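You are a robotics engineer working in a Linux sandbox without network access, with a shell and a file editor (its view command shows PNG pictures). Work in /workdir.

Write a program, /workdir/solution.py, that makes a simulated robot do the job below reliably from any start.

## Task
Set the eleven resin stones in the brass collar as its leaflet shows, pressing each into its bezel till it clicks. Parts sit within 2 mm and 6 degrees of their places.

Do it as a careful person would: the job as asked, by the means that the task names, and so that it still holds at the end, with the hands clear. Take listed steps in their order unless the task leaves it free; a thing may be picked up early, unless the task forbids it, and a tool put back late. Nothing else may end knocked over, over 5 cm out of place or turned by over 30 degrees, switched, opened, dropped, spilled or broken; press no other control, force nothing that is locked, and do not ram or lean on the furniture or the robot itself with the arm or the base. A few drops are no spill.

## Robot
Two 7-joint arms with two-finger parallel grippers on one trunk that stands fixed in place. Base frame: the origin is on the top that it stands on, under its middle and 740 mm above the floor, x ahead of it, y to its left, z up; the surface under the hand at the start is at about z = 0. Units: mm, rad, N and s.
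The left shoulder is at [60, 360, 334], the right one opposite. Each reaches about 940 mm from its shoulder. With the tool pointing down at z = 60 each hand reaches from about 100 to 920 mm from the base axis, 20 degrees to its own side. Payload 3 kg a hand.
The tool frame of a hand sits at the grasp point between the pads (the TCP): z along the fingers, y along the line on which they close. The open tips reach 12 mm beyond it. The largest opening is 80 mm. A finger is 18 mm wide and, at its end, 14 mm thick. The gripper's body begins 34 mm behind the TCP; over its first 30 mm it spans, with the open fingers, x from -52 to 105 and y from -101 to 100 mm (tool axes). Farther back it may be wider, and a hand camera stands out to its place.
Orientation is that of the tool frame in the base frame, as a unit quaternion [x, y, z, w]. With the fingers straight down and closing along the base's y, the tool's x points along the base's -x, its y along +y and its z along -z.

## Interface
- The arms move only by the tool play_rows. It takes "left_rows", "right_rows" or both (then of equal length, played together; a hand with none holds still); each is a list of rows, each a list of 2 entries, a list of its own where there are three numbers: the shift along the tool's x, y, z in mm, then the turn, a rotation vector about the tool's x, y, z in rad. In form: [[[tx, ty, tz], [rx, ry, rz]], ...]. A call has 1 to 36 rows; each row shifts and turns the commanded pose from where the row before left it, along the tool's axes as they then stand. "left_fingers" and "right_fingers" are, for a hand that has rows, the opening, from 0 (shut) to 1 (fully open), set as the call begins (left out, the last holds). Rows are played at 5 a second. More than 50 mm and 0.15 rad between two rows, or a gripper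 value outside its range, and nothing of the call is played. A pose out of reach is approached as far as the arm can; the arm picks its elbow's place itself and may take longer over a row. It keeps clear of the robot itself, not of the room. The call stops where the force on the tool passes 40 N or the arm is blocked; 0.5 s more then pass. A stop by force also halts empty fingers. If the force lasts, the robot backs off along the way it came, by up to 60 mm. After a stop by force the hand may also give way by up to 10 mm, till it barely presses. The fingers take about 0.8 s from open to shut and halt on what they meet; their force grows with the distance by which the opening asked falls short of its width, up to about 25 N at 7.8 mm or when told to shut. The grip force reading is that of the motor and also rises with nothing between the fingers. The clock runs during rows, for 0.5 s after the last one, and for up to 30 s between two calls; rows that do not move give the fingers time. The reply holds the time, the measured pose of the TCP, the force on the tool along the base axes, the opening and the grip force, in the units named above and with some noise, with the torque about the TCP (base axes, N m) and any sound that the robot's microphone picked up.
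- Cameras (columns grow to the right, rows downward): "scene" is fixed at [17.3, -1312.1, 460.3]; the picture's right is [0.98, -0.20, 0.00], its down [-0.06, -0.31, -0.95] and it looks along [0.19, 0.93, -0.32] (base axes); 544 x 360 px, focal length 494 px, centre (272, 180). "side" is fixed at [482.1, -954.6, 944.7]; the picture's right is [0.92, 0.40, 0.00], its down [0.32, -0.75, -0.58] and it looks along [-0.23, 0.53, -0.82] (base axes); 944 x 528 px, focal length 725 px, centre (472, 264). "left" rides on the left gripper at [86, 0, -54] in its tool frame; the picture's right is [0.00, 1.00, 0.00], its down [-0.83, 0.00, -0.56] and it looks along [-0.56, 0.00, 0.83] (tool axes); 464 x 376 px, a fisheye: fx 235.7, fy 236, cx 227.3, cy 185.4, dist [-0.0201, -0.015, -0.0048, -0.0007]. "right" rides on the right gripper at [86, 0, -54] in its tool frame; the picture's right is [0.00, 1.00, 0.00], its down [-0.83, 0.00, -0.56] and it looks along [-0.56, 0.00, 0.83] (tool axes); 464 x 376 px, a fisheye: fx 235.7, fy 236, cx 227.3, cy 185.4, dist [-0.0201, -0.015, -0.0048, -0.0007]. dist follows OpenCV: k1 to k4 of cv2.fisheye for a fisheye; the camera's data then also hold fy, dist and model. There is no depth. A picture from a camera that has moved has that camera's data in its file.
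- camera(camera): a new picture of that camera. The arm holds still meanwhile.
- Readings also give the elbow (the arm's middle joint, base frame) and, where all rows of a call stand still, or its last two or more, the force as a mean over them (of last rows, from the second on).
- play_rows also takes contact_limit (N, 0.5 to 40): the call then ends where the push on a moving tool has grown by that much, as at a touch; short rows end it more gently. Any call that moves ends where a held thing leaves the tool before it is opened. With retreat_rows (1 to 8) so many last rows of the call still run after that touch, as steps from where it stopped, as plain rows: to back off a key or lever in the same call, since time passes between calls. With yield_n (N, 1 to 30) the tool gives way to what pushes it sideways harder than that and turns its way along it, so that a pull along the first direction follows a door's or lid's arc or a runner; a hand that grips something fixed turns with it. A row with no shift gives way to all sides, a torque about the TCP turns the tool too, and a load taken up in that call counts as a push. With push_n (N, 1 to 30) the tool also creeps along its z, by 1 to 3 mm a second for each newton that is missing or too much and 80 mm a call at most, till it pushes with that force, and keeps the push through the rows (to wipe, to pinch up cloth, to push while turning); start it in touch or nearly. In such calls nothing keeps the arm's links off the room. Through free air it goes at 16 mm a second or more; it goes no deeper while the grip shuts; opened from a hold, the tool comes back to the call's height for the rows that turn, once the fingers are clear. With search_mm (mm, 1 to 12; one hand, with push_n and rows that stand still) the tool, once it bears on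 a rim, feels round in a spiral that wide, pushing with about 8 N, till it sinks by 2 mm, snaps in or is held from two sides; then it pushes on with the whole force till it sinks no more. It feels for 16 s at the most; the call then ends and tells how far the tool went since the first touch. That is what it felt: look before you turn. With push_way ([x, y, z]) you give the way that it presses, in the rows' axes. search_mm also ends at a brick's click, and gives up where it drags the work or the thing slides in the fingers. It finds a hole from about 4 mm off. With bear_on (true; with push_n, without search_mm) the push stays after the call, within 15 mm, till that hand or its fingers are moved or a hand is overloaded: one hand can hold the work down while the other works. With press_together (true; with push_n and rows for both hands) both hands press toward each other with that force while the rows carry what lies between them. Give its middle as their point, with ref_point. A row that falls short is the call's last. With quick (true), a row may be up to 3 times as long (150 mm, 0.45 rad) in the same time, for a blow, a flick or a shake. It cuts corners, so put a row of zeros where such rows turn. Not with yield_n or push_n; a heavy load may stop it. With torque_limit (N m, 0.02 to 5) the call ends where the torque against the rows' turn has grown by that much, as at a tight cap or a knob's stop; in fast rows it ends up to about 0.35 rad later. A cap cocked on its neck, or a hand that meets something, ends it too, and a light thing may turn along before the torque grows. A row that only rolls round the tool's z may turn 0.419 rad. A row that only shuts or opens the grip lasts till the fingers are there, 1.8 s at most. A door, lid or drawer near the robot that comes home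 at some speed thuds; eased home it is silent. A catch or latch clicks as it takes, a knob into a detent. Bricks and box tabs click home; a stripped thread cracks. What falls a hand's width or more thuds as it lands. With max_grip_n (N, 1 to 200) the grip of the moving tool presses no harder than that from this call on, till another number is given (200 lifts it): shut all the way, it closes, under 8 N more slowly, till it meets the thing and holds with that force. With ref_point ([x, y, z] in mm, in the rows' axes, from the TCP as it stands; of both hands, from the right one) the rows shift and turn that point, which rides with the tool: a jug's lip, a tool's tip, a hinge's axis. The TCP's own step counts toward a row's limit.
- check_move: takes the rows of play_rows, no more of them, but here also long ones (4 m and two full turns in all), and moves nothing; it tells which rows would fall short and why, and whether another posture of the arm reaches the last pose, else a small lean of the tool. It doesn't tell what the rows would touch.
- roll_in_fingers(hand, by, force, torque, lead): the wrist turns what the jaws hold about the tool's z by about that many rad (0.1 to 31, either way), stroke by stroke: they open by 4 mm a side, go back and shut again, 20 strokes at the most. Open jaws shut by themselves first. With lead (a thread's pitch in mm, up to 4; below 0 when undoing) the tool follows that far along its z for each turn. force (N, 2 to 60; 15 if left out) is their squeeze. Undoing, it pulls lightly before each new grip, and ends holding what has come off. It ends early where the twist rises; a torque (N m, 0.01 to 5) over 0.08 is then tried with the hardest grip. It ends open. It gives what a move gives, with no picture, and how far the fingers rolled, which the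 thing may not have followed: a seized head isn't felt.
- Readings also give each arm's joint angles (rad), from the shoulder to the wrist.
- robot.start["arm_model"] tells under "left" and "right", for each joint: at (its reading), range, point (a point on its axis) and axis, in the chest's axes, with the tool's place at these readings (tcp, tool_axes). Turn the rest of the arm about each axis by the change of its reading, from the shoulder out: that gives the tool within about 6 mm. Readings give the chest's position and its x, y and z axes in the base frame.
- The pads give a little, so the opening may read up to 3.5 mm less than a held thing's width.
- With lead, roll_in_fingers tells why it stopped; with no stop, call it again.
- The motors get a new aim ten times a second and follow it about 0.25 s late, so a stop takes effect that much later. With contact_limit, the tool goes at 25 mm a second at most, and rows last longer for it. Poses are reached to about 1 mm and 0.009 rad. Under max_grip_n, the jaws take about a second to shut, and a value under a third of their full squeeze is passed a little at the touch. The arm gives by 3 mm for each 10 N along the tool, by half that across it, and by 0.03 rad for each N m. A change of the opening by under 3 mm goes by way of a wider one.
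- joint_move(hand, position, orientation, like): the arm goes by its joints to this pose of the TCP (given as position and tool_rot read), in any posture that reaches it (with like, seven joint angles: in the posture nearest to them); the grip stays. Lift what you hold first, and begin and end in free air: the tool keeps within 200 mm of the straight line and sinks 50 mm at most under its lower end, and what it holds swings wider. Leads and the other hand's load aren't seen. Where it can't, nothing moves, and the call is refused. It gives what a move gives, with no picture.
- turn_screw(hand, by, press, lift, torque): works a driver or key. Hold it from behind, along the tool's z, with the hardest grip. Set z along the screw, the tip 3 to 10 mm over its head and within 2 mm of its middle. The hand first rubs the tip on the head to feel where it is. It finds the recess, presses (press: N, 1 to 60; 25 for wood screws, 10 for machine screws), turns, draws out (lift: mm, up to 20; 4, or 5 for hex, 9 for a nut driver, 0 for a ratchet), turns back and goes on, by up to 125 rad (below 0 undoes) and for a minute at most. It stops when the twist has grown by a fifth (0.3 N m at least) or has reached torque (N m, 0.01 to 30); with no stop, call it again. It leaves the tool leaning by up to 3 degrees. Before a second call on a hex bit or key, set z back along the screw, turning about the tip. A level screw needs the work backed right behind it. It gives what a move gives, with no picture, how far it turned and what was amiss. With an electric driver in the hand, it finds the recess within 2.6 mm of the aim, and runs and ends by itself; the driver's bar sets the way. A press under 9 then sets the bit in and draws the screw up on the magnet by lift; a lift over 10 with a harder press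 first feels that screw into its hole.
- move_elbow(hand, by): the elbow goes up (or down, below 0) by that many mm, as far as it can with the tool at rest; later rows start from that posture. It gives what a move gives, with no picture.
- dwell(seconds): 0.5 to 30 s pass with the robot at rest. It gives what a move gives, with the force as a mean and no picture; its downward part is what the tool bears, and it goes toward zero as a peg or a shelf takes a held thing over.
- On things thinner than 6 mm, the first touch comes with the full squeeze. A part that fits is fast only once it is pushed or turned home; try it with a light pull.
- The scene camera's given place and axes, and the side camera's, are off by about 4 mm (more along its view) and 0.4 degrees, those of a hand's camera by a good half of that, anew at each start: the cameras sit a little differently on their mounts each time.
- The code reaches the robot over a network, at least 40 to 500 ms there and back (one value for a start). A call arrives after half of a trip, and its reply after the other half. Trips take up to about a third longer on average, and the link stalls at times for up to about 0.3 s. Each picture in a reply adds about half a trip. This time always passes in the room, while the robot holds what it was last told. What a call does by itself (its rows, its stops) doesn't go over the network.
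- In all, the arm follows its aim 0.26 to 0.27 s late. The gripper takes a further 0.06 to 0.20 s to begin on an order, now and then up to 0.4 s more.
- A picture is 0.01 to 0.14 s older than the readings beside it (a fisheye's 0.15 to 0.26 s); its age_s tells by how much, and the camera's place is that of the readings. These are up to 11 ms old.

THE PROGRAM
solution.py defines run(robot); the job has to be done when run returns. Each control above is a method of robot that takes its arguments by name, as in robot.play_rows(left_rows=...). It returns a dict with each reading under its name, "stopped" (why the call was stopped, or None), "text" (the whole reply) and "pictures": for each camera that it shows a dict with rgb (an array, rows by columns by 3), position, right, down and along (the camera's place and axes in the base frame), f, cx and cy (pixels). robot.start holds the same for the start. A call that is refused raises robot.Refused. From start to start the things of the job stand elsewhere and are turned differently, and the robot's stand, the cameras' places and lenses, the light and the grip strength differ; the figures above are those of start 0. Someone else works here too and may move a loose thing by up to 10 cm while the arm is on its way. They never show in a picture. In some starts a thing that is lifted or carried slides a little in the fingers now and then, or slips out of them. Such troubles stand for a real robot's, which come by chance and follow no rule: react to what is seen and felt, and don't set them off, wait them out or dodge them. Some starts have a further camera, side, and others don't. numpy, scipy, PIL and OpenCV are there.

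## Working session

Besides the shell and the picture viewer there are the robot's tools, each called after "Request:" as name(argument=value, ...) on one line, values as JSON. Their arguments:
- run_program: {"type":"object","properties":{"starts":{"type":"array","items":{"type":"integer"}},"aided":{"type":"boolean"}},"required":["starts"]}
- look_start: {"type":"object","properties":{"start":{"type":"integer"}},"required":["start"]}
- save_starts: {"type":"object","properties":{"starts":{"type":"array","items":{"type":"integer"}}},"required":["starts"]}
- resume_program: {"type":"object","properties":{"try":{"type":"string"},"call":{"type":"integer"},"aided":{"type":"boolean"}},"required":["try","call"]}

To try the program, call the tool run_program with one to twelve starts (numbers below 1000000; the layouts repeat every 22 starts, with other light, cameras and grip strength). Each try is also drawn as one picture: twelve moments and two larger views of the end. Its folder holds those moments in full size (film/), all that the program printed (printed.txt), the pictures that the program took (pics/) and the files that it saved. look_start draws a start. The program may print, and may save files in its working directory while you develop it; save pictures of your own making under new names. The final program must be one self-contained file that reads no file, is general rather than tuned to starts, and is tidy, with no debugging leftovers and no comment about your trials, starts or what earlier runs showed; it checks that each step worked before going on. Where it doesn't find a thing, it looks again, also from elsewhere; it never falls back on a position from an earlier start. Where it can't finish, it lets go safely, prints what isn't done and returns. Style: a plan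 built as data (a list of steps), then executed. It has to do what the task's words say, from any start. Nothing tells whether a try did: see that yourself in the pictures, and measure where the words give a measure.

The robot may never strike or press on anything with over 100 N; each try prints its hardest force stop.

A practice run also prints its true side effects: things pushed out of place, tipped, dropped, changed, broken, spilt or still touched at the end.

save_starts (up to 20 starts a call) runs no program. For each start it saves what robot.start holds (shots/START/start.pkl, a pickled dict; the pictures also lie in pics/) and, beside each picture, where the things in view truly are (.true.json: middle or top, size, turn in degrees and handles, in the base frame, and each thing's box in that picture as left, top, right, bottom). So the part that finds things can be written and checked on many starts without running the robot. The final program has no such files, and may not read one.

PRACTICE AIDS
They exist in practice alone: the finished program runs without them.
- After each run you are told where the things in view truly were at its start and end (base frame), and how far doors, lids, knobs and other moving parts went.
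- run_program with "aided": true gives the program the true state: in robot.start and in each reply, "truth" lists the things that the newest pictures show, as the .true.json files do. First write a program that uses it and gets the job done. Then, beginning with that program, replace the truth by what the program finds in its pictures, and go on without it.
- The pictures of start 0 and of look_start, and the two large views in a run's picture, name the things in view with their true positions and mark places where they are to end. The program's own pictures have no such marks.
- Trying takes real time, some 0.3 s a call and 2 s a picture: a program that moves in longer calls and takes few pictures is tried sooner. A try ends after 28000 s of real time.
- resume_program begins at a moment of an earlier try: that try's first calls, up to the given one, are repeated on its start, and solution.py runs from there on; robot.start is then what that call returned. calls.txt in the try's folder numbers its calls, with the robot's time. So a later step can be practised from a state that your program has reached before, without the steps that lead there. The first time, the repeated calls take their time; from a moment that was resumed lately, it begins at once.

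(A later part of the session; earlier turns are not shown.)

```bash
cd /workdir && ls && cat src/a_parts.py src/b_vision.py
```

```text
ba.py
ba2.py
ba3.pkl
ba3.py
bench.py
build.sh
col.py
crops.py
dv.py
ed.py
exp.py
exp2.py
geo.py
hb.py
he.py
hl.py
lib0.py
mkexp.sh
montage.py
ov.py
ov2.py
pb.py
pics
rake.py
rake2.py
rake3.py
rm.py
rm2.py
rm3.py
runs
shots
sm.py
solution.py
src
st.py
st2.py
start0
tp.py
tv.py
v
vw.py
xcore.py
"""Set the eleven resin stones in the brass collar, in the order of its leaflet.

The right arm does the work and its hand camera does the looking. Lengths are in mm and angles
in degrees. A pose of the tool is (x, y, z, yaw, pitch, roll): all angles zero is fingers down,
closing along y, and pitch tilts the fingertips towards the side that carries the camera.
"""
import itertools
import re
from dataclasses import dataclass, replace
from functools import cache, cached_property

import cv2
import numpy as np
from scipy.ndimage import gaussian_filter1d, map_coordinates
from scipy.optimize import least_squares
from scipy.spatial.transform import Rotation


class Setback(Exception):
    """A step did not go as intended."""


def wrap(angle, period=360.0):
    return (angle + period / 2) % period - period / 2


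def heading(yaw):
    yaw = np.radians(yaw)
    return np.stack([np.cos(yaw), np.sin(yaw), 0 * yaw], axis=-1)


def spin(yaw):
    return np.array([heading(yaw), heading(yaw + 90), UP]).T


def length(vectors):
    return np.linalg.norm(vectors, axis=-1)


def unit(vectors):
    return vectors / length(vectors)[..., None]


def at_height(points, z):
    return np.c_[points[:, :2], np.broadcast_to(z, len(points))]


UP = np.array([0.0, 0.0, 1.0])


# The stones and the collar ------------------------------------------------------------------

WALL = 8.0          # height of a stone's upright side
UPRIGHT, ON_SIDE, UPSIDE_DOWN = 0, 90, 180


@dataclass(frozen=True)
class Cut:
    """A kind of stone: half sizes a and b along its own x and y, no sides if it is domed."""
    name: str
    sides: int
    a: float
    b: float
    thickness: float
    hues: tuple         # the range of its hue
    tint: tuple         # weights of red, green and blue that set it off from other things
    lie: int = UPRIGHT  # its turn about its own x

    @cache
    def lying(self, lie):
        return replace(self, lie=lie)

    @property
    def oval(self):
        return self.a != self.b

    @property
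    def period(self):
        """The turn that leaves the outline as it was, or None for a round stone."""
        if self.lie == ON_SIDE:
            return 360
        return 360 / self.sides if self.sides else 180 if self.oval else None

    @property
    def height(self):
        return self.corners[:, 2].max()

    def outline(self):
        if self.sides:
            turns = (np.arange(self.sides) + 0.5) * 360 / self.sides + 90 * (self.lie == ON_SIDE)
            return heading(turns) * self.a / np.cos(np.pi / self.sides)
        return heading(np.arange(0, 360, 12)) * [self.a, self.b, 0]

    @cached_property
    def corners(self):
        """Points that span the stone, taken from the spot on the ground under its middle."""
        slope = np.array([0, 0.4, 0.8, 1.45])
        layers = [(1, 0), (0.5, 1)] if self.sides else zip(np.cos(slope), np.sin(slope))
        layers = [(1, 0)] + [(scale, WALL + share * (self.thickness - WALL)) for scale, share in layers]
        points = np.vstack([at_height(scale * self.outline(), z - self.thickness / 2) for scale, z in layers])
        points = Rotation.from_euler("x", self.lie, degrees=True).apply(points)
        return points - points[:, 2].min() * UP

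    @cached_property
    def crown(self):
        """The corners of the part that shows its colour: upright faces mostly mirror the ground."""
        return at_height(self.corners, np.maximum(self.corners[:, 2], 0.55 * self.height))

    def width(self, yaw):
        """Width between fingers whose tool is turned by yaw against the stone."""
        return np.ptp(self.corners @ heading(yaw + 90))

    def rim(self, outside, count=30):
        """Points that far outside the outline, and the outward normals there."""
        if self.sides:
            reach = self.a * np.tan(np.pi / self.sides) * np.linspace(-0.7, 0.7, count // self.sides)
            turns = np.repeat(np.arange(self.sides) * 360 / self.sides, len(reach))
            normals = heading(turns)
            points = self.a * normals + np.tile(reach, self.sides)[:, None] * np.cross(UP, normals)
        else:
            points = self.outline()
            normals = unit(points / [self.a ** 2, self.b ** 2, 1])
        return points + outside * normals, normals


TEAL = Cut("teal", 0, 15.0, 11.0, 13.0, (160, 200), (-1.0, 0.5, 0.5))
ORANGE = Cut("orange", 4, 9.0, 9.0, 12.0, (14, 34), (1.0, -1.4, 0.4))
PURPLE = Cut("purple", 0, 11.5, 8.0, 13.0, (246, 310), (0.66, -1.1, 0.44))
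RED = Cut("red", 0, 8.0, 8.0, 13.0, (-25, 14), (1.0, -1.2, 0.2))
BLUE = Cut("blue", 0, 10.5, 10.5, 13.0, (204, 244), (-0.5, -0.5, 1.0))
GREEN = Cut("green", 6, 10.4, 10.4, 12.0, (90, 156), (-0.6, 1.0, -0.4))
CUTS = (TEAL, ORANGE, PURPLE, RED, BLUE, GREEN)


@dataclass(eq=False)
class Stone:
    cut: Cut
    foot: np.ndarray    # middle of its underside
    yaw: float
    match: float = 1.0  # how well its picture fits the cut, 0 to 1

    def corners(self):
        return self.cut.corners @ spin(self.yaw).T + self.foot

    def crown(self):
        return self.cut.crown @ spin(self.yaw).T + self.foot

    def among(self, others, within):
        """Whether one of the others is of the same cut and lies that near."""
        return any(other.cut.name == self.cut.name and length(other.foot - self.foot) < within
                   for other in others)


@dataclass(frozen=True)
class Bezel:
    cut: Cut
    x: float
    y: float

    def __str__(self):
        return ("middle " if self.y == 0 else "left " if self.y > 0 else "right ") + self.cut.name


# The collar's own frame: origin under the teal bezel at table height, x towards the clasp.
BEZELS = [Bezel(TEAL, 0.0, 0.0)] + [
    Bezel(cut, x, side * y)
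    for cut, x, y in ((ORANGE, 10.15, 36.75), (PURPLE, 31.9, 65.65), (RED, 62.4, 81.8),
                      (BLUE, -32.1, 21.35), (GREEN, -10.8, 64.8))
    for side in (1, -1)]
BOARD_TOP, SEAT, PLATE_TOP, RIM_TOP, PIN_TOP = 19.0, 23.0, 23.6, 26.3, 31.0
BOARD = (-69.5, 181.0, 125.0)                       # from x, to x, half width
OUTER_EDGE = (48.5, 100.9, 106.7)                   # ellipses: middle x, half length, half width
INNER_EDGE = (89.7, 70.0, 69.3)
PLATE_END = 81.0
NECK = np.array([67.0, 0.0, BOARD_TOP])             # bare board inside the collar
PINS = ((-55.0, 0.0), (-11.0, 88.7), (56.0, 107.7), (82.0, 88.0), (168.0, 0.0))
LEAFLET_FOOT, LEAFLET_SLOPE, LEAFLET_TOP = 187.0, 1.6, 270.0
BENCH_HALF_WIDTH, CLUTTER_TOP = 338.0, 55.0         # other people's things stand beyond the bench


def in_ellipse(x, y, ellipse, grow=0.0):
    middle, a, b = ellipse
    return np.hypot((x - middle) / (a + grow), y / (b + grow)) < 1


def on_plate(x, y):
    return in_ellipse(x, y, OUTER_EDGE) & ~in_ellipse(x, y, INNER_EDGE) & (x < PLATE_END)


def on_board(x, y, grow=0.0):
    return (x > BOARD[0] - grow) & (x < BOARD[1] + grow) & (np.abs(y) < BOARD[2] + grow)


def rim_lines():
    """Points along the tops of all the bezels' rims, and the normals there."""
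    rims = [b.cut.rim(1.3 if b.cut.sides else 1.1) for b in BEZELS]
    points = np.vstack([rim + [b.x, b.y, RIM_TOP] for b, (rim, _) in zip(BEZELS, rims)])
    return points, np.vstack([normals for _, normals in rims])


def plate_lines():
    """Points along the two edges of the brass plate, and the normals that point off it."""
    points, normals = [], []
    for (middle, a, b), extent, sign in ((OUTER_EDGE, 103, 1), (INNER_EDGE, 74, -1)):
        ring = heading(180 + np.linspace(-extent, extent, 60))
        points.append(ring * [a, b, 0] + [middle, 0, PLATE_TOP])
        normals.append(sign * unit(ring * [b, a, 0]))
    return np.vstack(points), np.vstack(normals)


RIM_LINES, PLATE_LINES = rim_lines(), plate_lines()


@dataclass(frozen=True)
class Collar:
    origin: np.ndarray
    yaw: float

    def to_base(self, points):
        return np.asarray(points) @ spin(self.yaw).T + self.origin

    def to_own(self, points):
        return (np.asarray(points) - self.origin) @ spin(self.yaw)

    def shifted(self, x, y, yaw):
        return Collar(self.origin + [x, y, 0], self.yaw + yaw)

    def seated(self, bezel):
        return Stone(bezel.cut, self.to_base([bezel.x, bezel.y, SEAT]), self.yaw)


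# The hand -----------------------------------------------------------------------------------

TIP, PAD, FINGER, FULL_OPENING = 12.0, 9.0, 14.0, 80.0
LENS = np.array([86.0, 0.0, -54.0])


def axes_of(pose):
    return Rotation.from_euler("ZXY", pose[..., [3, 5, 4]] + [0, 0, 180], degrees=True).as_matrix()


def pose_of(position, quaternion):
    yaw, roll, pitch = Rotation.from_quat(quaternion).as_euler("ZXY", degrees=True)
    return np.r_[position, yaw, wrap(pitch - 180), roll]


def moved(pose, shift):
    return pose + np.r_[shift, 0, 0, 0]


def placing(in_tool, point, angles):
    """The pose with these angles that puts a point of the tool at a point of the room."""
    pose = np.insert(np.array(angles, float), [0, 0, 0], 0.0, axis=-1)
    pose[..., :3] = point - axes_of(pose) @ in_tool
    return pose


def shell(low, high, spacing):
    """Points over the faces of a box."""
    lines = [np.linspace(a, b, int(np.ceil((b - a) / spacing)) + 1) for a, b in zip(low, high)]
    points = np.array(list(itertools.product(*lines)))
    return points[((points == low) | (points == high)).any(axis=1)]


def finger_points():
    """One shut finger: a straight tip, then a shank that slants outwards."""
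    points = shell((-PAD, 0, -34), (PAD, FINGER, TIP), 4.6)
    points[:, 1] += np.clip(-6 - points[:, 2], 0, 20)
    return points


FINGER_POINTS = finger_points()
BODY_BOXES = (((-20, -101, -46), (20, 101, -34), 9), ((-31, -101, -90), (31, 101, -46), 14),
              ((-52, -17, -82), (-31, 17, -47), 9), ((-50, -50, -260), (50, 50, -110), 50))
CAMERA_POINTS = np.array([(x, y, z) for x, z in ((111, -66), (96, -49), (90, -84), (76, -69))
                          for y in (-12.5, 0, 12.5)])
BODY_POINTS = np.vstack([shell(*box) for box in BODY_BOXES] + [CAMERA_POINTS])
BODY_EDGES = np.vstack([shell(low, high, 36) for low, high, _ in BODY_BOXES[:3]] + [CAMERA_POINTS])


def fingers(opening):
    left = FINGER_POINTS + [0, opening / 2, 0]
    return left, left * [1, -1, 1]


# Looking ------------------------------------------------------------------------------------

class Shot:
    """A picture of the hand camera, with its colours balanced on the white body of the hand."""

    def __init__(self, picture, pose, opening, mount):
        self.data = picture
        left, _, right = np.linalg.svd(np.array([picture[k] for k in ("right", "down", "along")]).T)
        self.given_axes = left @ right
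        self.remount(mount)
        rgb = picture["rgb"].astype(np.float32)
        rows, columns = rgb.shape[:2]
        white = np.median(rgb[-20:, columns // 3:-columns // 3].reshape(-1, 3), axis=0) + 1
        self.rgb = rgb * np.clip(white.mean() / white, 0.9, 1.1).astype(np.float32)
        self.light = 255 * (self.rgb / 255) ** 2.2
        smooth = cv2.GaussianBlur(self.rgb, (0, 0), 0.7)
        self.hue = wrap(cv2.cvtColor(smooth, cv2.COLOR_RGB2HSV)[..., 0] - 150) + 150
        self.saturation = np.ptp(smooth, axis=2) / (smooth.max(axis=2) + 8)
        self.shares = smooth / (smooth.sum(axis=2, keepdims=True) + 15)
        self.free = self.unhidden(pose, opening)

    def remount(self, mount):
        """Correct the camera's place by a shift and a rotation vector in its own axes."""
        self.origin = np.array(self.data["position"]) + self.given_axes @ mount[:3]
        self.axes = self.given_axes @ Rotation.from_rotvec(mount[3:], degrees=True).as_matrix()

    def bent(self, angle):
        return angle * np.polyval(np.r_[self.data["dist"][::-1], 1], angle ** 2)

    def project(self, points):
        local = (points - self.origin) @ self.axes
        radius = np.hypot(local[..., 0], local[..., 1]) + 1e-9
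        scale = self.bent(np.minimum(np.arctan2(radius, local[..., 2]), 1.4)) / radius
        data = self.data
        return local[..., :2] * scale[..., None] * [data["f"], data["fy"]] + [data["cx"], data["cy"]]

    def locate(self, pixel, z):
        """The point at height z that shows at this pixel."""
        data = self.data
        offset = (pixel - [data["cx"], data["cy"]]) / [data["f"], data["fy"]]
        radius, angles = np.hypot(*offset) + 1e-9, np.linspace(0, 1.4, 400)
        angle = np.interp(radius, self.bent(angles), angles)
        ray = self.axes @ np.r_[offset / radius * np.sin(angle), np.cos(angle)]
        return self.origin + ray * (z - self.origin[2]) / min(ray[2], -0.05)

    def unhidden(self, pose, opening):
        """Mask of the pixels that show the room, not the hand or the lens's black border."""
        mask = np.zeros(self.hue.shape, np.uint8)
        cv2.circle(mask, (int(self.data["cx"]), int(self.data["cy"])), int(0.97 * self.data["f"]), 1, -1)
        for part in (*fingers(opening), shell((-31, -101, -60), (31, 101, -34), 20)):
            pixels = self.project(part @ axes_of(pose).T + pose[:3])
            cv2.fillConvexPoly(mask, cv2.convexHull(pixels.astype(np.int32)), 0)
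        return cv2.erode(mask, np.ones((9, 9), np.uint8), borderValue=0)

    def shows(self, pixels):
        return self.sample(self.free, pixels, order=0) > 0

    def faces(self, stone):
        """Whether the picture shows all of the stone, and steeply enough to be trusted."""
        x, y, z = self.origin - stone.foot
        return np.hypot(x, y) < 0.8 * z and self.shows(self.project(stone.corners())).mean() > 0.8

    def covers(self, stone, pixel):
        """Whether the stone shows at or next to that pixel."""
        hull = cv2.convexHull(self.project(stone.corners()).astype(np.float32))
        return cv2.pointPolygonTest(hull, pixel.tolist(), True) > -3

    @staticmethod
    def sample(image, pixels, order=1):
        return map_coordinates(image, [pixels[..., 1], pixels[..., 0]], order=order)

    def profiles(self, image, pixels, normals, reach):
        """The image's values along lines through the pixels, and the distances along them."""
        steps = np.arange(-reach, reach + 0.1, 0.25)
        return self.sample(image, pixels[:, None] + steps[:, None] * normals[:, None]), steps


def half_level(profiles):
    """Where each profile falls from its first level to its last, in pixels from its middle."""
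    first, last = profiles[:, :3].mean(axis=1), profiles[:, -3:].mean(axis=1)
    share = np.clip((profiles - last[:, None]) / (first - last + 1e-6)[:, None], 0, 1)
    return (share.sum(axis=1) - profiles.shape[1] / 2) * 0.25, first, last


def spot_collar(shot):
    """A rough place of the collar from the shape of its brass plate, or None."""
    cell, half = 3.0, 42
    cells = np.arange(-170, 171) * cell
    x, y = np.meshgrid(cells + shot.origin[0], cells + shot.origin[1], indexing="ij")
    pixels = shot.project(np.dstack([x, y, np.full_like(x, PLATE_TOP)]))
    hue, saturation = shot.sample(shot.hue, pixels, 0), shot.sample(shot.saturation, pixels)
    brass = (hue > 38) & (hue < 62) & (saturation > 0.42)
    bright = shot.sample(shot.rgb[..., 0], pixels)
    dark = (saturation < 0.25) & (bright < 100) & shot.shows(pixels)
    evidence = (brass * 1.0 - dark).astype(np.float32)
    u, v = np.meshgrid(*[np.arange(-half, half + 1) * cell] * 2, indexing="ij")
    best = (0.45, None)
    for yaw in range(-180, 180, 4):
        own = np.dstack([u, v, 0 * u]) @ spin(yaw) + [OUTER_EDGE[0], 0, 0]
        plate = on_plate(own[..., 0], own[..., 1])
        ground = in_ellipse(own[..., 0], own[..., 1], OUTER_EDGE, 14) & ~plate
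        pattern = (plate / plate.sum() - ground / ground.sum()).astype(np.float32) / 2
        scores = cv2.matchTemplate(evidence, pattern, cv2.TM_CCORR)
        i, j = np.unravel_index(scores.argmax(), scores.shape)
        if scores[i, j] > best[0]:
            middle = np.array([x[i + half, 0], y[0, j + half], 0])
            best = (scores[i, j], Collar(middle - OUTER_EDGE[0] * heading(yaw), yaw))
    return best[1]


def trace_collar(shot, collar, reach):
    """Find the collar's lines within reach (pixels) of where they should be.

    Returns the points of the collar that were seen, their pixels and the lines' normals there.
    """
    found = []
    for lines in (RIM_LINES, PLATE_LINES):
        own, outward = lines
        points = collar.to_base(own)
        pixels = shot.project(points)
        along = shot.project(collar.to_base(own + 0.1 * np.cross(UP, outward))) - pixels
        normals = unit(along[:, ::-1] * [-1, 1])
        if lines is RIM_LINES:
            values, steps = shot.profiles(1 - shot.saturation, pixels, normals, reach + 2)
            base = np.maximum(values[:, :3].mean(axis=1), values[:, -3:].mean(axis=1))
            rise = values.max(axis=1) - base
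            weights = np.clip(values - (base + 0.35 * rise)[:, None], 0, None)
            offsets = weights @ steps / (weights.sum(axis=1) + 1e-9)
            good = (base < 0.65) & (rise > 0.1)
        else:
            offsets, brass, board = half_level(shot.profiles(shot.rgb[..., 0], pixels, normals, reach + 2)[0])
            side_hidden = ((shot.origin - points) * (outward @ spin(collar.yaw).T)).sum(axis=1) < 10
            good = (brass > 1.5 * board) & side_hidden
        good &= shot.shows(pixels)
        found.append((own[good], (pixels + offsets[:, None] * normals)[good], normals[good]))
    return [np.vstack(part) for part in zip(*found)]


def fit_collar(shots, collar, reaches, mount=None):
    """Refine the collar's place and, if one is given, the camera's mount.

    Returns both, and the number of traced points in each picture that agree with the fit.
    """
    def apply(change):
        if mount is not None:
            for shot in shots:
                shot.remount(mount + change[3:])
        return collar.shifted(*change[:3])

    def misses(change):
        trial = apply(change)
        parts = [((shot.project(trial.to_base(own)) - pixels) * normals).sum(axis=1)
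                 for shot, (own, pixels, normals) in zip(shots, traces)]
        return np.concatenate(parts + [0.1 * change])

    change = np.zeros(3 if mount is None else 9)
    for reach in reaches:
        traces = [trace_collar(shot, apply(change), reach) for shot in shots]
        change = least_squares(misses, change, loss="soft_l1", f_scale=0.3).x
    agreeing = (np.abs(misses(change)[:-len(change)]) < 0.7).sum() / len(shots)
    return apply(change), None if mount is None else mount + change[3:], agreeing


def silhouette(pixels, count=48):
    """Points spread round the hull of the pixels, as weights of them, and their normals."""
    hull = cv2.convexHull(pixels.astype(np.float32), returnPoints=False).ravel()
    sides = pixels[np.roll(hull, -1)] - pixels[hull]
    ends = np.r_[0, np.cumsum(np.linalg.norm(sides, axis=1))]
    place = np.interp((np.arange(count) + 0.5) / count * ends[-1], ends, np.arange(len(ends)))
    side, weights = place.astype(int), np.zeros((count, len(pixels)))
    weights[np.arange(count), hull[side]] = 1 - place % 1
    weights[np.arange(count), np.roll(hull, -1)[side]] += place % 1
    return weights, unit(sides[side, ::-1] * [1, -1])


def fit_stone(shot, stone, reaches=(3, 2, 2), slide=None):
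    """Refine a stone's place and turn on its outline in the picture; its height is kept.

    A stone between the pads can only move along slide, and only its two free ends count.
    """
    corners = stone.cut.crown if slide is None else stone.cut.corners
    mix = np.array(stone.cut.tint, np.float32)
    tint, tinge = shot.light @ mix, shot.rgb @ mix / (shot.rgb.sum(axis=2) + 15)

    def changed(change):
        if slide is not None:
            return Stone(stone.cut, stone.foot + change[0] * slide, stone.yaw)
        return Stone(stone.cut, stone.foot + [*change[:2], 0], stone.yaw + change[2])

    def pixels_at(change):
        trial = changed(change)
        return shot.project(corners @ spin(trial.yaw).T + trial.foot)

    def misses(change):
        gaps = ((weights @ pixels_at(change) - edges) * normals).sum(axis=1) + change[3]
        return np.r_[gaps[sharp], change * [0.01, 0.01, 0.02, 0.1]]

    change = np.zeros(4)
    for reach in reaches:
        weights, normals = silhouette(pixels_at(change))
        if slide is not None:
            weights, normals = (part[np.abs(normals[:, 1]) > 0.75] for part in (weights, normals))
        expected = weights @ pixels_at(change) + change[3] * normals
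        values, steps = shot.profiles(tint, expected, normals, reach + 3)
        shares, _ = shot.profiles(tinge, expected, normals, reach + 3)
        fall = -gaussian_filter1d(shares, 3, axis=1, order=1)[:, 12:-12]
        steepest = fall.argmax(axis=1) + 12
        window = np.take_along_axis(values, steepest[:, None] + np.arange(-11, 12), axis=1)
        edges = expected + (steps[steepest] + half_level(window)[0])[:, None] * normals
        sharp = fall.max(axis=1) > 0.004
        change = least_squares(misses, change, loss="cauchy", f_scale=0.4).x
    return replace(changed(change), match=(np.abs(misses(change)[:-4]) < 0.8).sum() / len(sharp))


def patches(shot, cut):
    """The hulls of the picture's patches of that stone's colour, at a weak and a strong level."""
    tinge = (shot.shares @ cut.tint) * (shot.hue > cut.hues[0]) * (shot.hue < cut.hues[1])
    for level in (0.08, 0.125):
        mask = (tinge > level).astype(np.uint8)
        for operation in (cv2.MORPH_CLOSE, cv2.MORPH_OPEN):
            mask = cv2.morphologyEx(mask, operation, np.ones((3, 3), np.uint8))
        contours, _ = cv2.findContours(mask, cv2.RETR_EXTERNAL, cv2.CHAIN_APPROX_NONE)
        yield from (cv2.convexHull(c)[:, 0].astype(np.float32) for c in contours if cv2.contourArea(c) > 15)


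def stone_from_patch(shot, cut, hull, floor):
    """The stone, lying at that height, that would give this patch; None if the size is wrong."""
    moments = cv2.moments(hull)
    middle = np.array([moments["m10"], moments["m01"]]) / moments["m00"]
    foot = shot.locate(middle, floor + 0.62 * cut.height) - 0.62 * cut.height * UP
    ways = heading(np.arange(0, 360, 10))[:, :2].T
    guesses = [Stone(cut, foot, yaw) for yaw in np.arange(0, cut.period or 1, 7.5)]

    def unlikeness(stone):
        excess = (shot.project(stone.crown()) @ ways).max(axis=0) - (hull @ ways).max(axis=0)
        return np.std(excess + np.roll(excess, 18))

    guess = min(guesses, key=unlikeness)
    area = cv2.contourArea(cv2.convexHull(shot.project(guess.crown()).astype(np.float32)))
    if not 0.45 < moments["m00"] / area < 1.8:
        return None
    turns = (0, 180) if cut.lie == ON_SIDE else (0,)
    fits = [fit_stone(shot, replace(guess, yaw=guess.yaw + turn)) for turn in turns]
    return max(fits, key=lambda stone: stone.match)


def likeliest_stone(shot, cut, hull, floor):
    """The upright stone that gives this patch, unless one on its side fits clearly better."""
    stone = stone_from_patch(shot, cut, hull, floor)
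    match = stone.match if stone else 0.0
    toppled = stone_from_patch(shot, cut.lying(ON_SIDE), hull, floor) if match < 0.85 else None
    if toppled and toppled.match > max(0.6, match + 0.12):
        return toppled
    return stone if match > 0.4 else None


def find_stones(shot, collar, known=()):
    """The stones on and round the board that this picture shows, other than the known ones."""
    def place(pixel, floor):
        return collar.to_own(shot.locate(pixel, collar.origin[2] + floor + 6))[:2]

    stones = []
    for cut in CUTS:
        for hull in patches(shot, cut):
            middle = hull.mean(axis=0)
            settled = [*known, *(stone for stone in stones if stone.match > 0.85)]
            if any(stone.cut.name == cut.name and shot.covers(stone, middle) for stone in settled):
                continue
            floor = 0.0
            if on_board(*place(middle, floor), grow=3):
                floor = RIM_TOP - 1 if on_plate(*place(middle, RIM_TOP - 1)) else BOARD_TOP
            x, y = place(middle, floor)
            if -280 < x < LEAFLET_FOOT + 15 and abs(y) < BENCH_HALF_WIDTH + 5:
                stone = likeliest_stone(shot, cut, hull, collar.origin[2] + floor)
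                stones += [stone] if stone else []
    stones.sort(key=lambda stone: -stone.match)
    return [stone for k, stone in enumerate(stones) if not stone.among(stones[:k], 12)]
```

```bash
cd /workdir && cat src/c_plan.py src/d_arm.py
```

```text
# Room for the hand --------------------------------------------------------------------------

SHOULDER = np.array([60.0, -360.0, 334.0])
MOST_TWIST = 108.0
LEAST_SPAN = 215.0                                  # shoulder to wrist with the elbow fully bent
COLUMNS = (((66.0, -354.0), 99.0), ((0.0, 0.0), 80.0))      # keep-outs: arm's foot, camera pole
FINGER_LEEWAY = 8.0                                 # the fingers may come this much closer to them
MARGINS = (4, 2, 1, 0)
CARRY_HEIGHT = 50.0                                 # of the fingertips on their way
TIPPING = (-32.0, 49.0)                             # the pitches between which a stone is tipped
OVERHEAD = 160.0                                    # height of the camera for a look from above


def bearing_of(point):
    return np.degrees(np.arctan2(point[..., 1] - SHOULDER[1], point[..., 0] - SHOULDER[0]))


def twist_of(pose):
    """The tool's yaw against the direction in which the arm points."""
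    return wrap(pose[..., 3] - bearing_of(pose))


def line(start, end, step):
    """Poses from start to end, at most step apart, turning the way that the wrist allows."""
    change = end - start
    change[3] = bearing_of(end) + twist_of(end) - bearing_of(start) - twist_of(start)
    count = int(max(length(change[:3]) / step, np.abs(change[3:]).sum() / 8)) + 1
    return start + np.linspace(0, 1, count + 1)[:, None] * change


def chain(poses, step):
    return np.vstack([poses[0]] + [line(a, b, step)[1:] for a, b in zip(poses, poses[1:])])


def carried(points, poses):
    """Points of the tool's frame in the base frame, for each of the poses."""
    return points @ axes_of(poses).transpose(0, 2, 1) + poses[:, None, :3]


def wrist_spans(poses):
    """Distances from the shoulder to the wrist joint, with the elbow up."""
    along = axes_of(poses)[:, :, 2]
    flange = poses[:, :3] - 207 * along - SHOULDER
    wrist = flange - 88 * heading(bearing_of(poses))
    for _ in range(4):
        span, way = length(wrist)[:, None], unit(wrist)
        bend = np.arccos(np.clip((span ** 2 + 393 ** 2 - 327 ** 2) / (2 * 393 * span), -1, 1)) + 0.21
        forearm = way * np.cos(bend) - unit(UP - way * way[:, 2:]) * np.sin(bend)
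        wrist = flange - 88 * unit(forearm - along * (forearm * along).sum(axis=1)[:, None])
    return length(wrist)


def leeway(poses, opening):
    """How far each pose is from the limits of the robot itself."""
    tips = [(x, side * (opening / 2 + FINGER), TIP) for x in (-PAD, PAD) for side in (-1, 1)]
    rooms = [wrist_spans(poses) - LEAST_SPAN, MOST_TWIST - np.abs(twist_of(poses))]
    for own, extra in ((np.array(tips), FINGER_LEEWAY), (BODY_EDGES, 0.0)):
        points = carried(own, poses)[..., :2]
        rooms += [length(points - centre).min(axis=1) - radius + extra for centre, radius in COLUMNS]
    return np.min(rooms, axis=0)


class Terrain:
    """A height map, in the collar's frame, of all that the hand has to keep clear of."""
    CORNER, SIZE = np.array([-330, -520]), (760, 1040)

    def __init__(self, collar, stones):
        self.collar, self.stones = collar, stones
        x, y = np.ogrid[tuple(slice(c, c + n) for c, n in zip(self.CORNER, self.SIZE))]
        heights = np.zeros(self.SIZE)
        heights[(np.abs(x - 133) < 14) & (np.abs(y) < 148)] = 7             # the board's brackets
        heights[on_board(x, y)] = BOARD_TOP
        heights[in_ellipse(x, y, INNER_EDGE, 9) & ~in_ellipse(x, y, INNER_EDGE)] = PLATE_TOP
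        heights[on_plate(x, y)] = RIM_TOP
        for pin_x, pin_y in PINS:
            heights[np.hypot(x - pin_x, np.abs(y) - pin_y) < 2.6] = PIN_TOP
        heights = np.maximum(heights, CLUTTER_TOP * (np.abs(y) > BENCH_HALF_WIDTH))
        heights = np.maximum(heights, np.minimum((x - LEAFLET_FOOT) * LEAFLET_SLOPE, LEAFLET_TOP))
        heights = heights.astype(np.float32)
        for stone in stones:
            corners = collar.to_own(stone.corners())
            cells = np.round(corners[:, 1::-1] - self.CORNER[::-1]).astype(np.int32)
            for level in corners[:, 2].max() - np.array([5.1, 3.4, 1.7]):
                cv2.fillConvexPoly(heights, cv2.convexHull(cells[corners[:, 2] > level]), level + 1.7)
        self.grown = {m: cv2.dilate(heights, cv2.getStructuringElement(cv2.MORPH_ELLIPSE, (2 * m + 1,) * 2))
                      for m in (*MARGINS, 7)}

    def gap(self, points, margin):
        """Least height of the points over the map, with everything on it widened by margin."""
        own = self.collar.to_own(points)
        cells = np.clip(np.round(own[..., :2] - self.CORNER).astype(int), 0, np.subtract(self.SIZE, 1))
        return (own[..., 2] - self.grown[margin][cells[..., 0], cells[..., 1]]).min(axis=-1)

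    def admitted(self, poses, opening, margin, load=None, least_leeway=None):
        """At which of the poses there is room for the hand and its load (in the tool's frame)."""
        good = leeway(poses, opening) > (margin if least_leeway is None else least_leeway)
        parts = [(np.vstack(fingers(opening)), margin, 0.3),
                 (BODY_POINTS, 7 if margin > 2 else 4, 1.5 + margin / 2)]
        for own, widening, least in parts + ([] if load is None else [(load, margin // 2, -0.6)]):
            chosen = np.flatnonzero(good)
            for first in range(0, len(chosen), 500):
                batch = chosen[first:first + 500]
                good[batch] = self.gap(carried(own, poses[batch]), widening) > least
        return good

    def admits(self, poses, *args, **options):
        return self.admitted(np.atleast_2d(poses), *args, **options).all()

    def routes(self, start, end, opening, load):
        """Ways between two poses above the work, the shortest first."""
        def exits(pose):
            steps = ((0, 25), (35, 10), (-50, 20), (60, 0), (80, 30), (-100, 40))
            return [moved(pose, out * heading(bearing_of(pose)) + up * UP) for out, up in steps]

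        def roomy(a, b, margin, least_leeway):
            return self.admits(line(a, b, 8)[1:], opening, margin, load, least_leeway=least_leeway)

        def gates(pose):
            least = min(leeway(pose[None], opening)[0] - 2, -4)
            return [pose] + [gate for gate in exits(pose) if roomy(pose, gate, 0, least)]

        firsts, lasts = gates(start), gates(end)
        hubs = [[]] + [[np.r_[SHOULDER[:2] + 275 * heading(b)[:2], 95, b, 30, 0]] for b in (-30, 0, 30, 60)]
        ways = [[a, *hub, b] for a in firsts for hub in hubs for b in lasts]
        for way in sorted(ways, key=lambda w: length(np.diff([start, *w, end], axis=0)[:, :3]).sum()):
            if all(roomy(a, b, 4, 4) for a, b in zip(way, way[1:])):
                yield [*way, end]


# Ways to meet a stone -----------------------------------------------------------------------

def slant(pose, lean):
    """The shift that lifts the hand by 1 mm, along its own axis (lean 1) or upright (lean 0)."""
    along = axes_of(pose)[:, 2]
    return UP + lean * along * [1, 1, 0] / along[2]


class Approach:
    def raised(self, stone, rise):
        pose = self.pose(stone)
        return pose + np.multiply.outer(rise, np.r_[slant(pose, self.lean), 0, 0, 0])

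    def descent(self, stone, collar):
        """Poses from the height at which the hand travels down to the stone."""
        top = max(collar.origin[2] + CARRY_HEIGHT - stone.foot[2] - self.height, 20)
        return self.raised(stone, np.array([top] + [r for r in (31, 22, 15, 9, 4, self.lowest) if r < top]))


@dataclass(frozen=True)
class Grip(Approach):
    turn: float             # the tool's yaw against the stone's
    pitch: float
    lean: float = 1.0
    play: float = 4.0       # between each open finger and the stone
    height: float = 3.8     # of the pads' lower corner over the stone's foot
    lowest: float = 0.0     # the hand may stay this far above its pose
    tip_to: float = None    # the pitch at which the stone is put down again, to turn it over
    least_margin = 2

    def opening(self, stone):
        return stone.cut.width(self.turn) + 2 * self.play

    def pose(self, stone):
        """The pads' lower corners go just behind the stone's middle; to tip it, their ends over it."""
        yaw, sense, pitch = stone.yaw + self.turn, -1 if self.pitch < 0 else 1, np.radians(abs(self.pitch))
        lead = sense * (min(PAD, 1.1 / np.tan(pitch + 0.01)) if self.tip_to is None else PAD * np.cos(pitch))
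        corner = stone.foot + self.height * UP + lead * heading(yaw)
        return placing([-sense * PAD, 0, TIP], corner, (yaw, self.pitch, 0))

    def work(self, stone):
        return [self.pose(stone)]

    def load(self, stone):
        """The stone's corners in the tool's frame, once it is held."""
        pose = self.pose(stone)
        return (stone.corners() - pose[:3]) @ axes_of(pose)

    def fits(self, stone, terrain, margin):
        """Whether there is room on the whole way down, with open fingers and with the stone."""
        poses, opening = self.descent(stone, terrain.collar), self.opening(stone)
        shut = opening - 2 * self.play
        return (terrain.admits(poses, opening, margin) and terrain.admits(poses[-1], shut, margin)
                and terrain.admits(poses[:-1], shut, margin, self.load(stone)))


@dataclass(frozen=True, eq=False)
class Drag(Approach):
    """The corner of one open finger bears on the stone's top and slides it over the mat."""
    offset: np.ndarray      # the tool's pose, its position taken from the stone's foot
    shift: np.ndarray
    height: float
    lean: float
    lowest = 0.0
    least_margin = 1

    def opening(self, stone):
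        return FULL_OPENING

    def pose(self, stone):
        return moved(self.offset, stone.foot)

    def work(self, stone):
        return [moved(self.pose(stone), shift - 2 * UP) for shift in (0, self.shift)]

    def fits(self, stone, terrain, margin):
        poses = self.descent(stone, terrain.collar)
        poses = np.vstack([line(pose, moved(pose, self.shift), 6) for pose in poses])
        return terrain.admits(poses, FULL_OPENING, margin, least_leeway=-4)


def square_turns(cut):
    """The tool's yaws against a stone at which the pads lie flat on its sides."""
    if cut.period is None:
        return np.arange(-180.0, 180.0, 10.0)
    return wrap(np.arange(0, 360, cut.period) + (90 if cut.sides else 0))


def ranked(grips, stone, terrain, margins):
    """The grips that fit, the handiest and roomiest first."""
    poses = np.array([grip.raised(stone, grip.lowest) for grip in grips])
    hopeful = terrain.admitted(poses, min(grip.opening(stone) for grip in grips), min(margins))
    options = [(abs(grip.pitch - 25) / 5 + (twist / 45) ** 2 + 1 - grip.lean + 10 / (margin + 1), k, margin)
               for k, (grip, twist) in enumerate(zip(grips, twist_of(poses))) if hopeful[k]
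               for margin in margins]
    for _, k, margin in sorted(options):
        if hopeful[k] and grips[k].fits(stone, terrain, margin):
            hopeful[k] = False
            yield grips[k]


def setting_grip(target, terrain, pitch):
    """The best way to bring a stone, held at that pitch, down into its bezel, or None."""
    grips = [Grip(turn, pitch, lean=0.0, play=1.5, lowest=1.5) for turn in square_turns(target.cut)]
    return next(ranked(grips, target, terrain, MARGINS), None)


def direct_grips(stone, target, terrain, margins=(4, 2)):
    """Grips from which the stone can go straight into its bezel."""
    grips = [Grip(turn, pitch, lean) for turn in square_turns(stone.cut)
             for pitch in (25, 30, 35) for lean in (1.0, 0.0)]
    settable = cache(lambda pitch: setting_grip(target, terrain, pitch))
    if stone.cut.lie == UPRIGHT and not on_plate(*terrain.collar.to_own(stone.foot)[:2]):
        yield from (grip for grip in ranked(grips, stone, terrain, margins) if settable(grip.pitch))


def rough_grips(stone, terrain, margins=(4, 2)):
    """Any grips that get the stone off an awkward place."""
    either_way = stone.cut.oval or stone.cut.lie == ON_SIDE
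    turns = np.arange(-180.0, 180.0, 90.0) if either_way else square_turns(stone.cut)
    grips = [Grip(turn, pitch, lean, play=3.0, height=3.0) for turn in turns
             for pitch in (0, 10, 20, 25, 30, 35, 40, 44) for lean in (1.0, 0.0)]
    return ranked(grips, stone, terrain, margins)


def tipping_grip(cut, turn, pitch, tip_to):
    height = max(1.5, cut.height / 2 - 2.5 - PAD * np.sin(np.radians(abs(pitch))))
    return Grip(turn, pitch, lean=0.0, height=height, tip_to=tip_to)


def tipping_grips(stone, terrain, margins=(4, 2)):
    """Grips that turn a stone from its top onto its side, or from its side onto its foot."""
    forward, back = TIPPING, TIPPING[::-1]
    if stone.cut.lie == ON_SIDE:
        ways = [(90, *forward), (90, -10, forward[1]), (-90, *back), (-90, 28, back[1])]
    else:
        turns = (-90, 90) if stone.cut.oval else square_turns(stone.cut)
        ways = [(turn, *pitches) for turn in turns for pitches in (forward, back)]
    return ranked([tipping_grip(stone.cut, *way) for way in ways], stone, terrain, margins)


def open_spots(collar):
    """Places on the mat beside the board, where the hand has room to turn any way."""
    return collar.to_base([(x, side * y, 0) for x in range(-20, 81, 20) for y in range(165, 270, 20)
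                           for side in (-1, 1)])


def resting_places(stone, grip, terrain):
    """Where, and how turned, a stone held by that grip can be put down and be handy."""
    def awkwardness(spot):
        crowding = sum(max(0, 70 - length(spot - other.foot)) for other in terrain.stones)
        return length(spot - stone.foot) / 10 + crowding

    for spot in sorted(open_spots(terrain.collar), key=awkwardness):
        for twist in sorted(range(-80, 81, 20), key=abs):
            placed = Stone(stone.cut, spot, bearing_of(spot) + twist - grip.turn)
            if grip.fits(placed, terrain, 4):
                yield placed


def drags(stone, terrain):
    """Drags that end where the stone can be gripped, then those that bring it nearer to that."""
    outward = heading(bearing_of(stone.foot))
    angles = np.array(list(itertools.product(
        np.arange(-100, 101, 5) + bearing_of(stone.foot), np.arange(10, 58, 2.5), range(-15, 16, 3))))
    poses, costs = [], []
    for side, (inset, off_top) in itertools.product((-1, 1), ((3, 0), (0, 0), (0, 0.25 * stone.cut.b))):
        top = stone.foot + stone.cut.height * UP + off_top * outward
        trials = placing([-PAD, side * (FULL_OPENING / 2 + FINGER - inset), TIP], top, angles)
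        trials = trials[terrain.admitted(trials, FULL_OPENING, 2, least_leeway=-3)]
        poses.append(trials)
        costs.append(off_top - inset + np.abs(trials[:, 5]) / 8 + np.abs(trials[:, 4] - 30) / 20)
    poses, costs = np.vstack(poses), np.concatenate(costs)
    if not len(poses):
        return
    costs -= np.minimum(leeway(poses, FULL_OPENING), 8)
    poses = poses[np.argsort(costs)][::1 + len(poses) // 250]
    slides = []
    for way in heading(np.arange(0, 360, 15)):
        left = poses
        for distance in range(8, 161, 8):
            shift = distance * way
            left = left[terrain.admitted(moved(left, shift), FULL_OPENING, 2, least_leeway=-3)]
            if not len(left) or terrain.gap(stone.corners() + shift, 4 if distance > 8 else 0) < -0.6:
                break
            if distance % 16 == 0:
                slides.append((shift, left))

    def ways(shift, left):
        options = (Drag(moved(pose, -stone.foot), shift, stone.cut.height, lean)
                   for pose in left[:12] for lean in (1.0, 0.0))
        return itertools.islice((drag for drag in options if drag.fits(stone, terrain, 2)), 3)

    def remoteness(slide):
        return length(open_spots(terrain.collar) - stone.foot - slide[0]).min()

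    for shift, left in sorted(slides, key=lambda slide: length(slide[0])):
        if any(rough_grips(replace(stone, foot=stone.foot + shift), terrain, (4,))):
            yield from ways(shift, left)
    for slide in sorted(slides, key=remoteness):
        yield from ways(*slide)


def viewpoints(point, terrain):
    """Poses that give a close look at a point."""
    for distance, pitch, twist in itertools.product((55, 85, 120, 170), (25, 35, 45), (0, -30, 30, -70, 70)):
        pose = placing([0, 0, distance], point + 19 * UP, (bearing_of(point) + twist, pitch, 0))
        if terrain.admits(pose, FULL_OPENING, 4, least_leeway=10):
            yield pose


def overhead_views(point, twist, opening, terrain):
    """Poses that put the camera straight above a point, with that twist if there is room."""
    lens = np.r_[point[:2], terrain.collar.origin[2] + OVERHEAD]
    for pitch, turn in itertools.product((25, 35), (twist, 0, -45, 45, -90, 90)):
        pose = placing(LENS, lens, (bearing_of(point) + np.clip(turn, -90, 90), pitch, 0))
        if terrain.admits(pose, opening, 4):
            yield pose


# The arm ------------------------------------------------------------------------------------

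REST = [[0.0, 0.0, 0.0], [0.0, 0.0, 0.0]]
MOST_ROWS = 36


def rows_along(poses):
    back = axes_of(poses[:-1]).transpose(0, 2, 1)
    shifts = back @ np.diff(poses[:, :3], axis=0)[..., None]
    turns = Rotation.from_matrix(back @ axes_of(poses[1:])).as_rotvec()
    return np.stack([shifts[..., 0], turns], axis=1).tolist()


class Arm:
    """The right arm. Every move is reckoned from the pose that was last measured."""

    def __init__(self, robot):
        self.robot, self.reading = robot, dict(robot.start)
        self.mount = np.zeros(6)
        self.sounds = []            # of stones that click in ("snap") or come free ("pop")

    @property
    def pose(self):
        return pose_of(self.reading["right_position"], self.reading["right_tool_rot"])

    @property
    def gap(self):
        return self.reading["right_finger_gap"]

    def note(self, reply):
        """Keep a reply's readings; returns why the call was stopped, if it was."""
        self.reading.update(reply)
        self.sounds += re.findall("snap|pop", str(reply.get("heard")))
        return reply.get("stopped")

    def play(self, rows, opening=None, **options):
        if opening is not None:
            options["right_fingers"] = float(np.clip(opening / FULL_OPENING, 0, 1))
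        for first in range(0, len(rows), MOST_ROWS):
            stop = self.note(self.robot.play_rows(right_rows=rows[first:first + MOST_ROWS], **options))
            if stop:
                return stop
        return None

    def reaches(self, *poses):
        rows = rows_along(chain([self.pose, *poses], 45))
        coarse = rows if len(rows) <= MOST_ROWS else rows_along(np.array([self.pose, *poses]))
        self.note(self.robot.check_move(right_rows=coarse))
        return "fall short" not in self.reading["text"]

    def go(self, *poses, step=35.0, opening=None):
        """Move through free air."""
        stop = self.play(rows_along(chain([self.pose, *poses], step)) + [REST], opening)
        miss = length(self.pose[:3] - poses[-1][:3])
        if stop or miss > 10:
            raise Setback(stop or f"the arm stopped {miss:.0f} mm short")
        if length(self.reading["right_wrist_force"]) > 10:
            raise Setback("the hand has met something")

    def go_by_joints(self, pose, like):
        orientation = Rotation.from_matrix(axes_of(pose)).as_quat().tolist()
        self.note(self.robot.joint_move(hand="right", position=pose[:3].tolist(), orientation=orientation, like=like))

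    def settle(self, pose, tolerance=0.8):
        """Work off the small error that friction leaves."""
        for _ in range(4):
            miss = pose - self.pose
            if np.abs(miss[:3]).max() < tolerance and np.abs(wrap(miss[3:])).max() < 2 * tolerance:
                return
            self.go(pose)

    def feel(self, pose, limit=4.0, step=0.8):
        """Creep towards a pose; True if the hand touched something on the way."""
        return bool(self.play(rows_along(line(self.pose, pose, step)) + [REST], contact_limit=limit))

    def push(self, force, rows=(REST,) * 4, **options):
        """Bear straight down through the rows."""
        way = -UP @ axes_of(self.pose)
        return self.play(list(rows), push_n=force, push_way=way.tolist(), **options)

    def slide(self, shift, force):
        """Move slowly sideways while bearing down, for as long as the hand keeps its height."""
        self.push(force)
        for pose in line(self.pose, moved(self.pose, shift), 20)[1:]:
            rows = rows_along(line(self.pose, np.r_[pose[:2], self.pose[2], pose[3:]], 1.3))
            if self.push(force, rows) or self.pose[2] < pose[2] - 2:
                return

    def weight(self):
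        """What the hand bears, in N."""
        self.note(self.robot.dwell(seconds=3))
        return -self.reading["right_mean force"][2]

    def set_fingers(self, opening):
        self.play([REST] * 4, opening)

    def shot(self):
        self.play([REST])
        self.note(self.robot.camera(camera="right"))
        return Shot(self.reading["pictures"]["right"], self.pose, self.gap, self.mount)

    def park_left(self, *points):
        pose = pose_of(self.reading["left_position"], self.reading["left_tool_rot"])
        for point in points:
            count = int(length(point - pose[:3]) / 40) + 1
            shift = (point - pose[:3]) @ axes_of(pose) / count
            self.note(self.robot.play_rows(left_rows=[[shift.tolist(), REST[1]]] * count))
            pose[:3] = point
```

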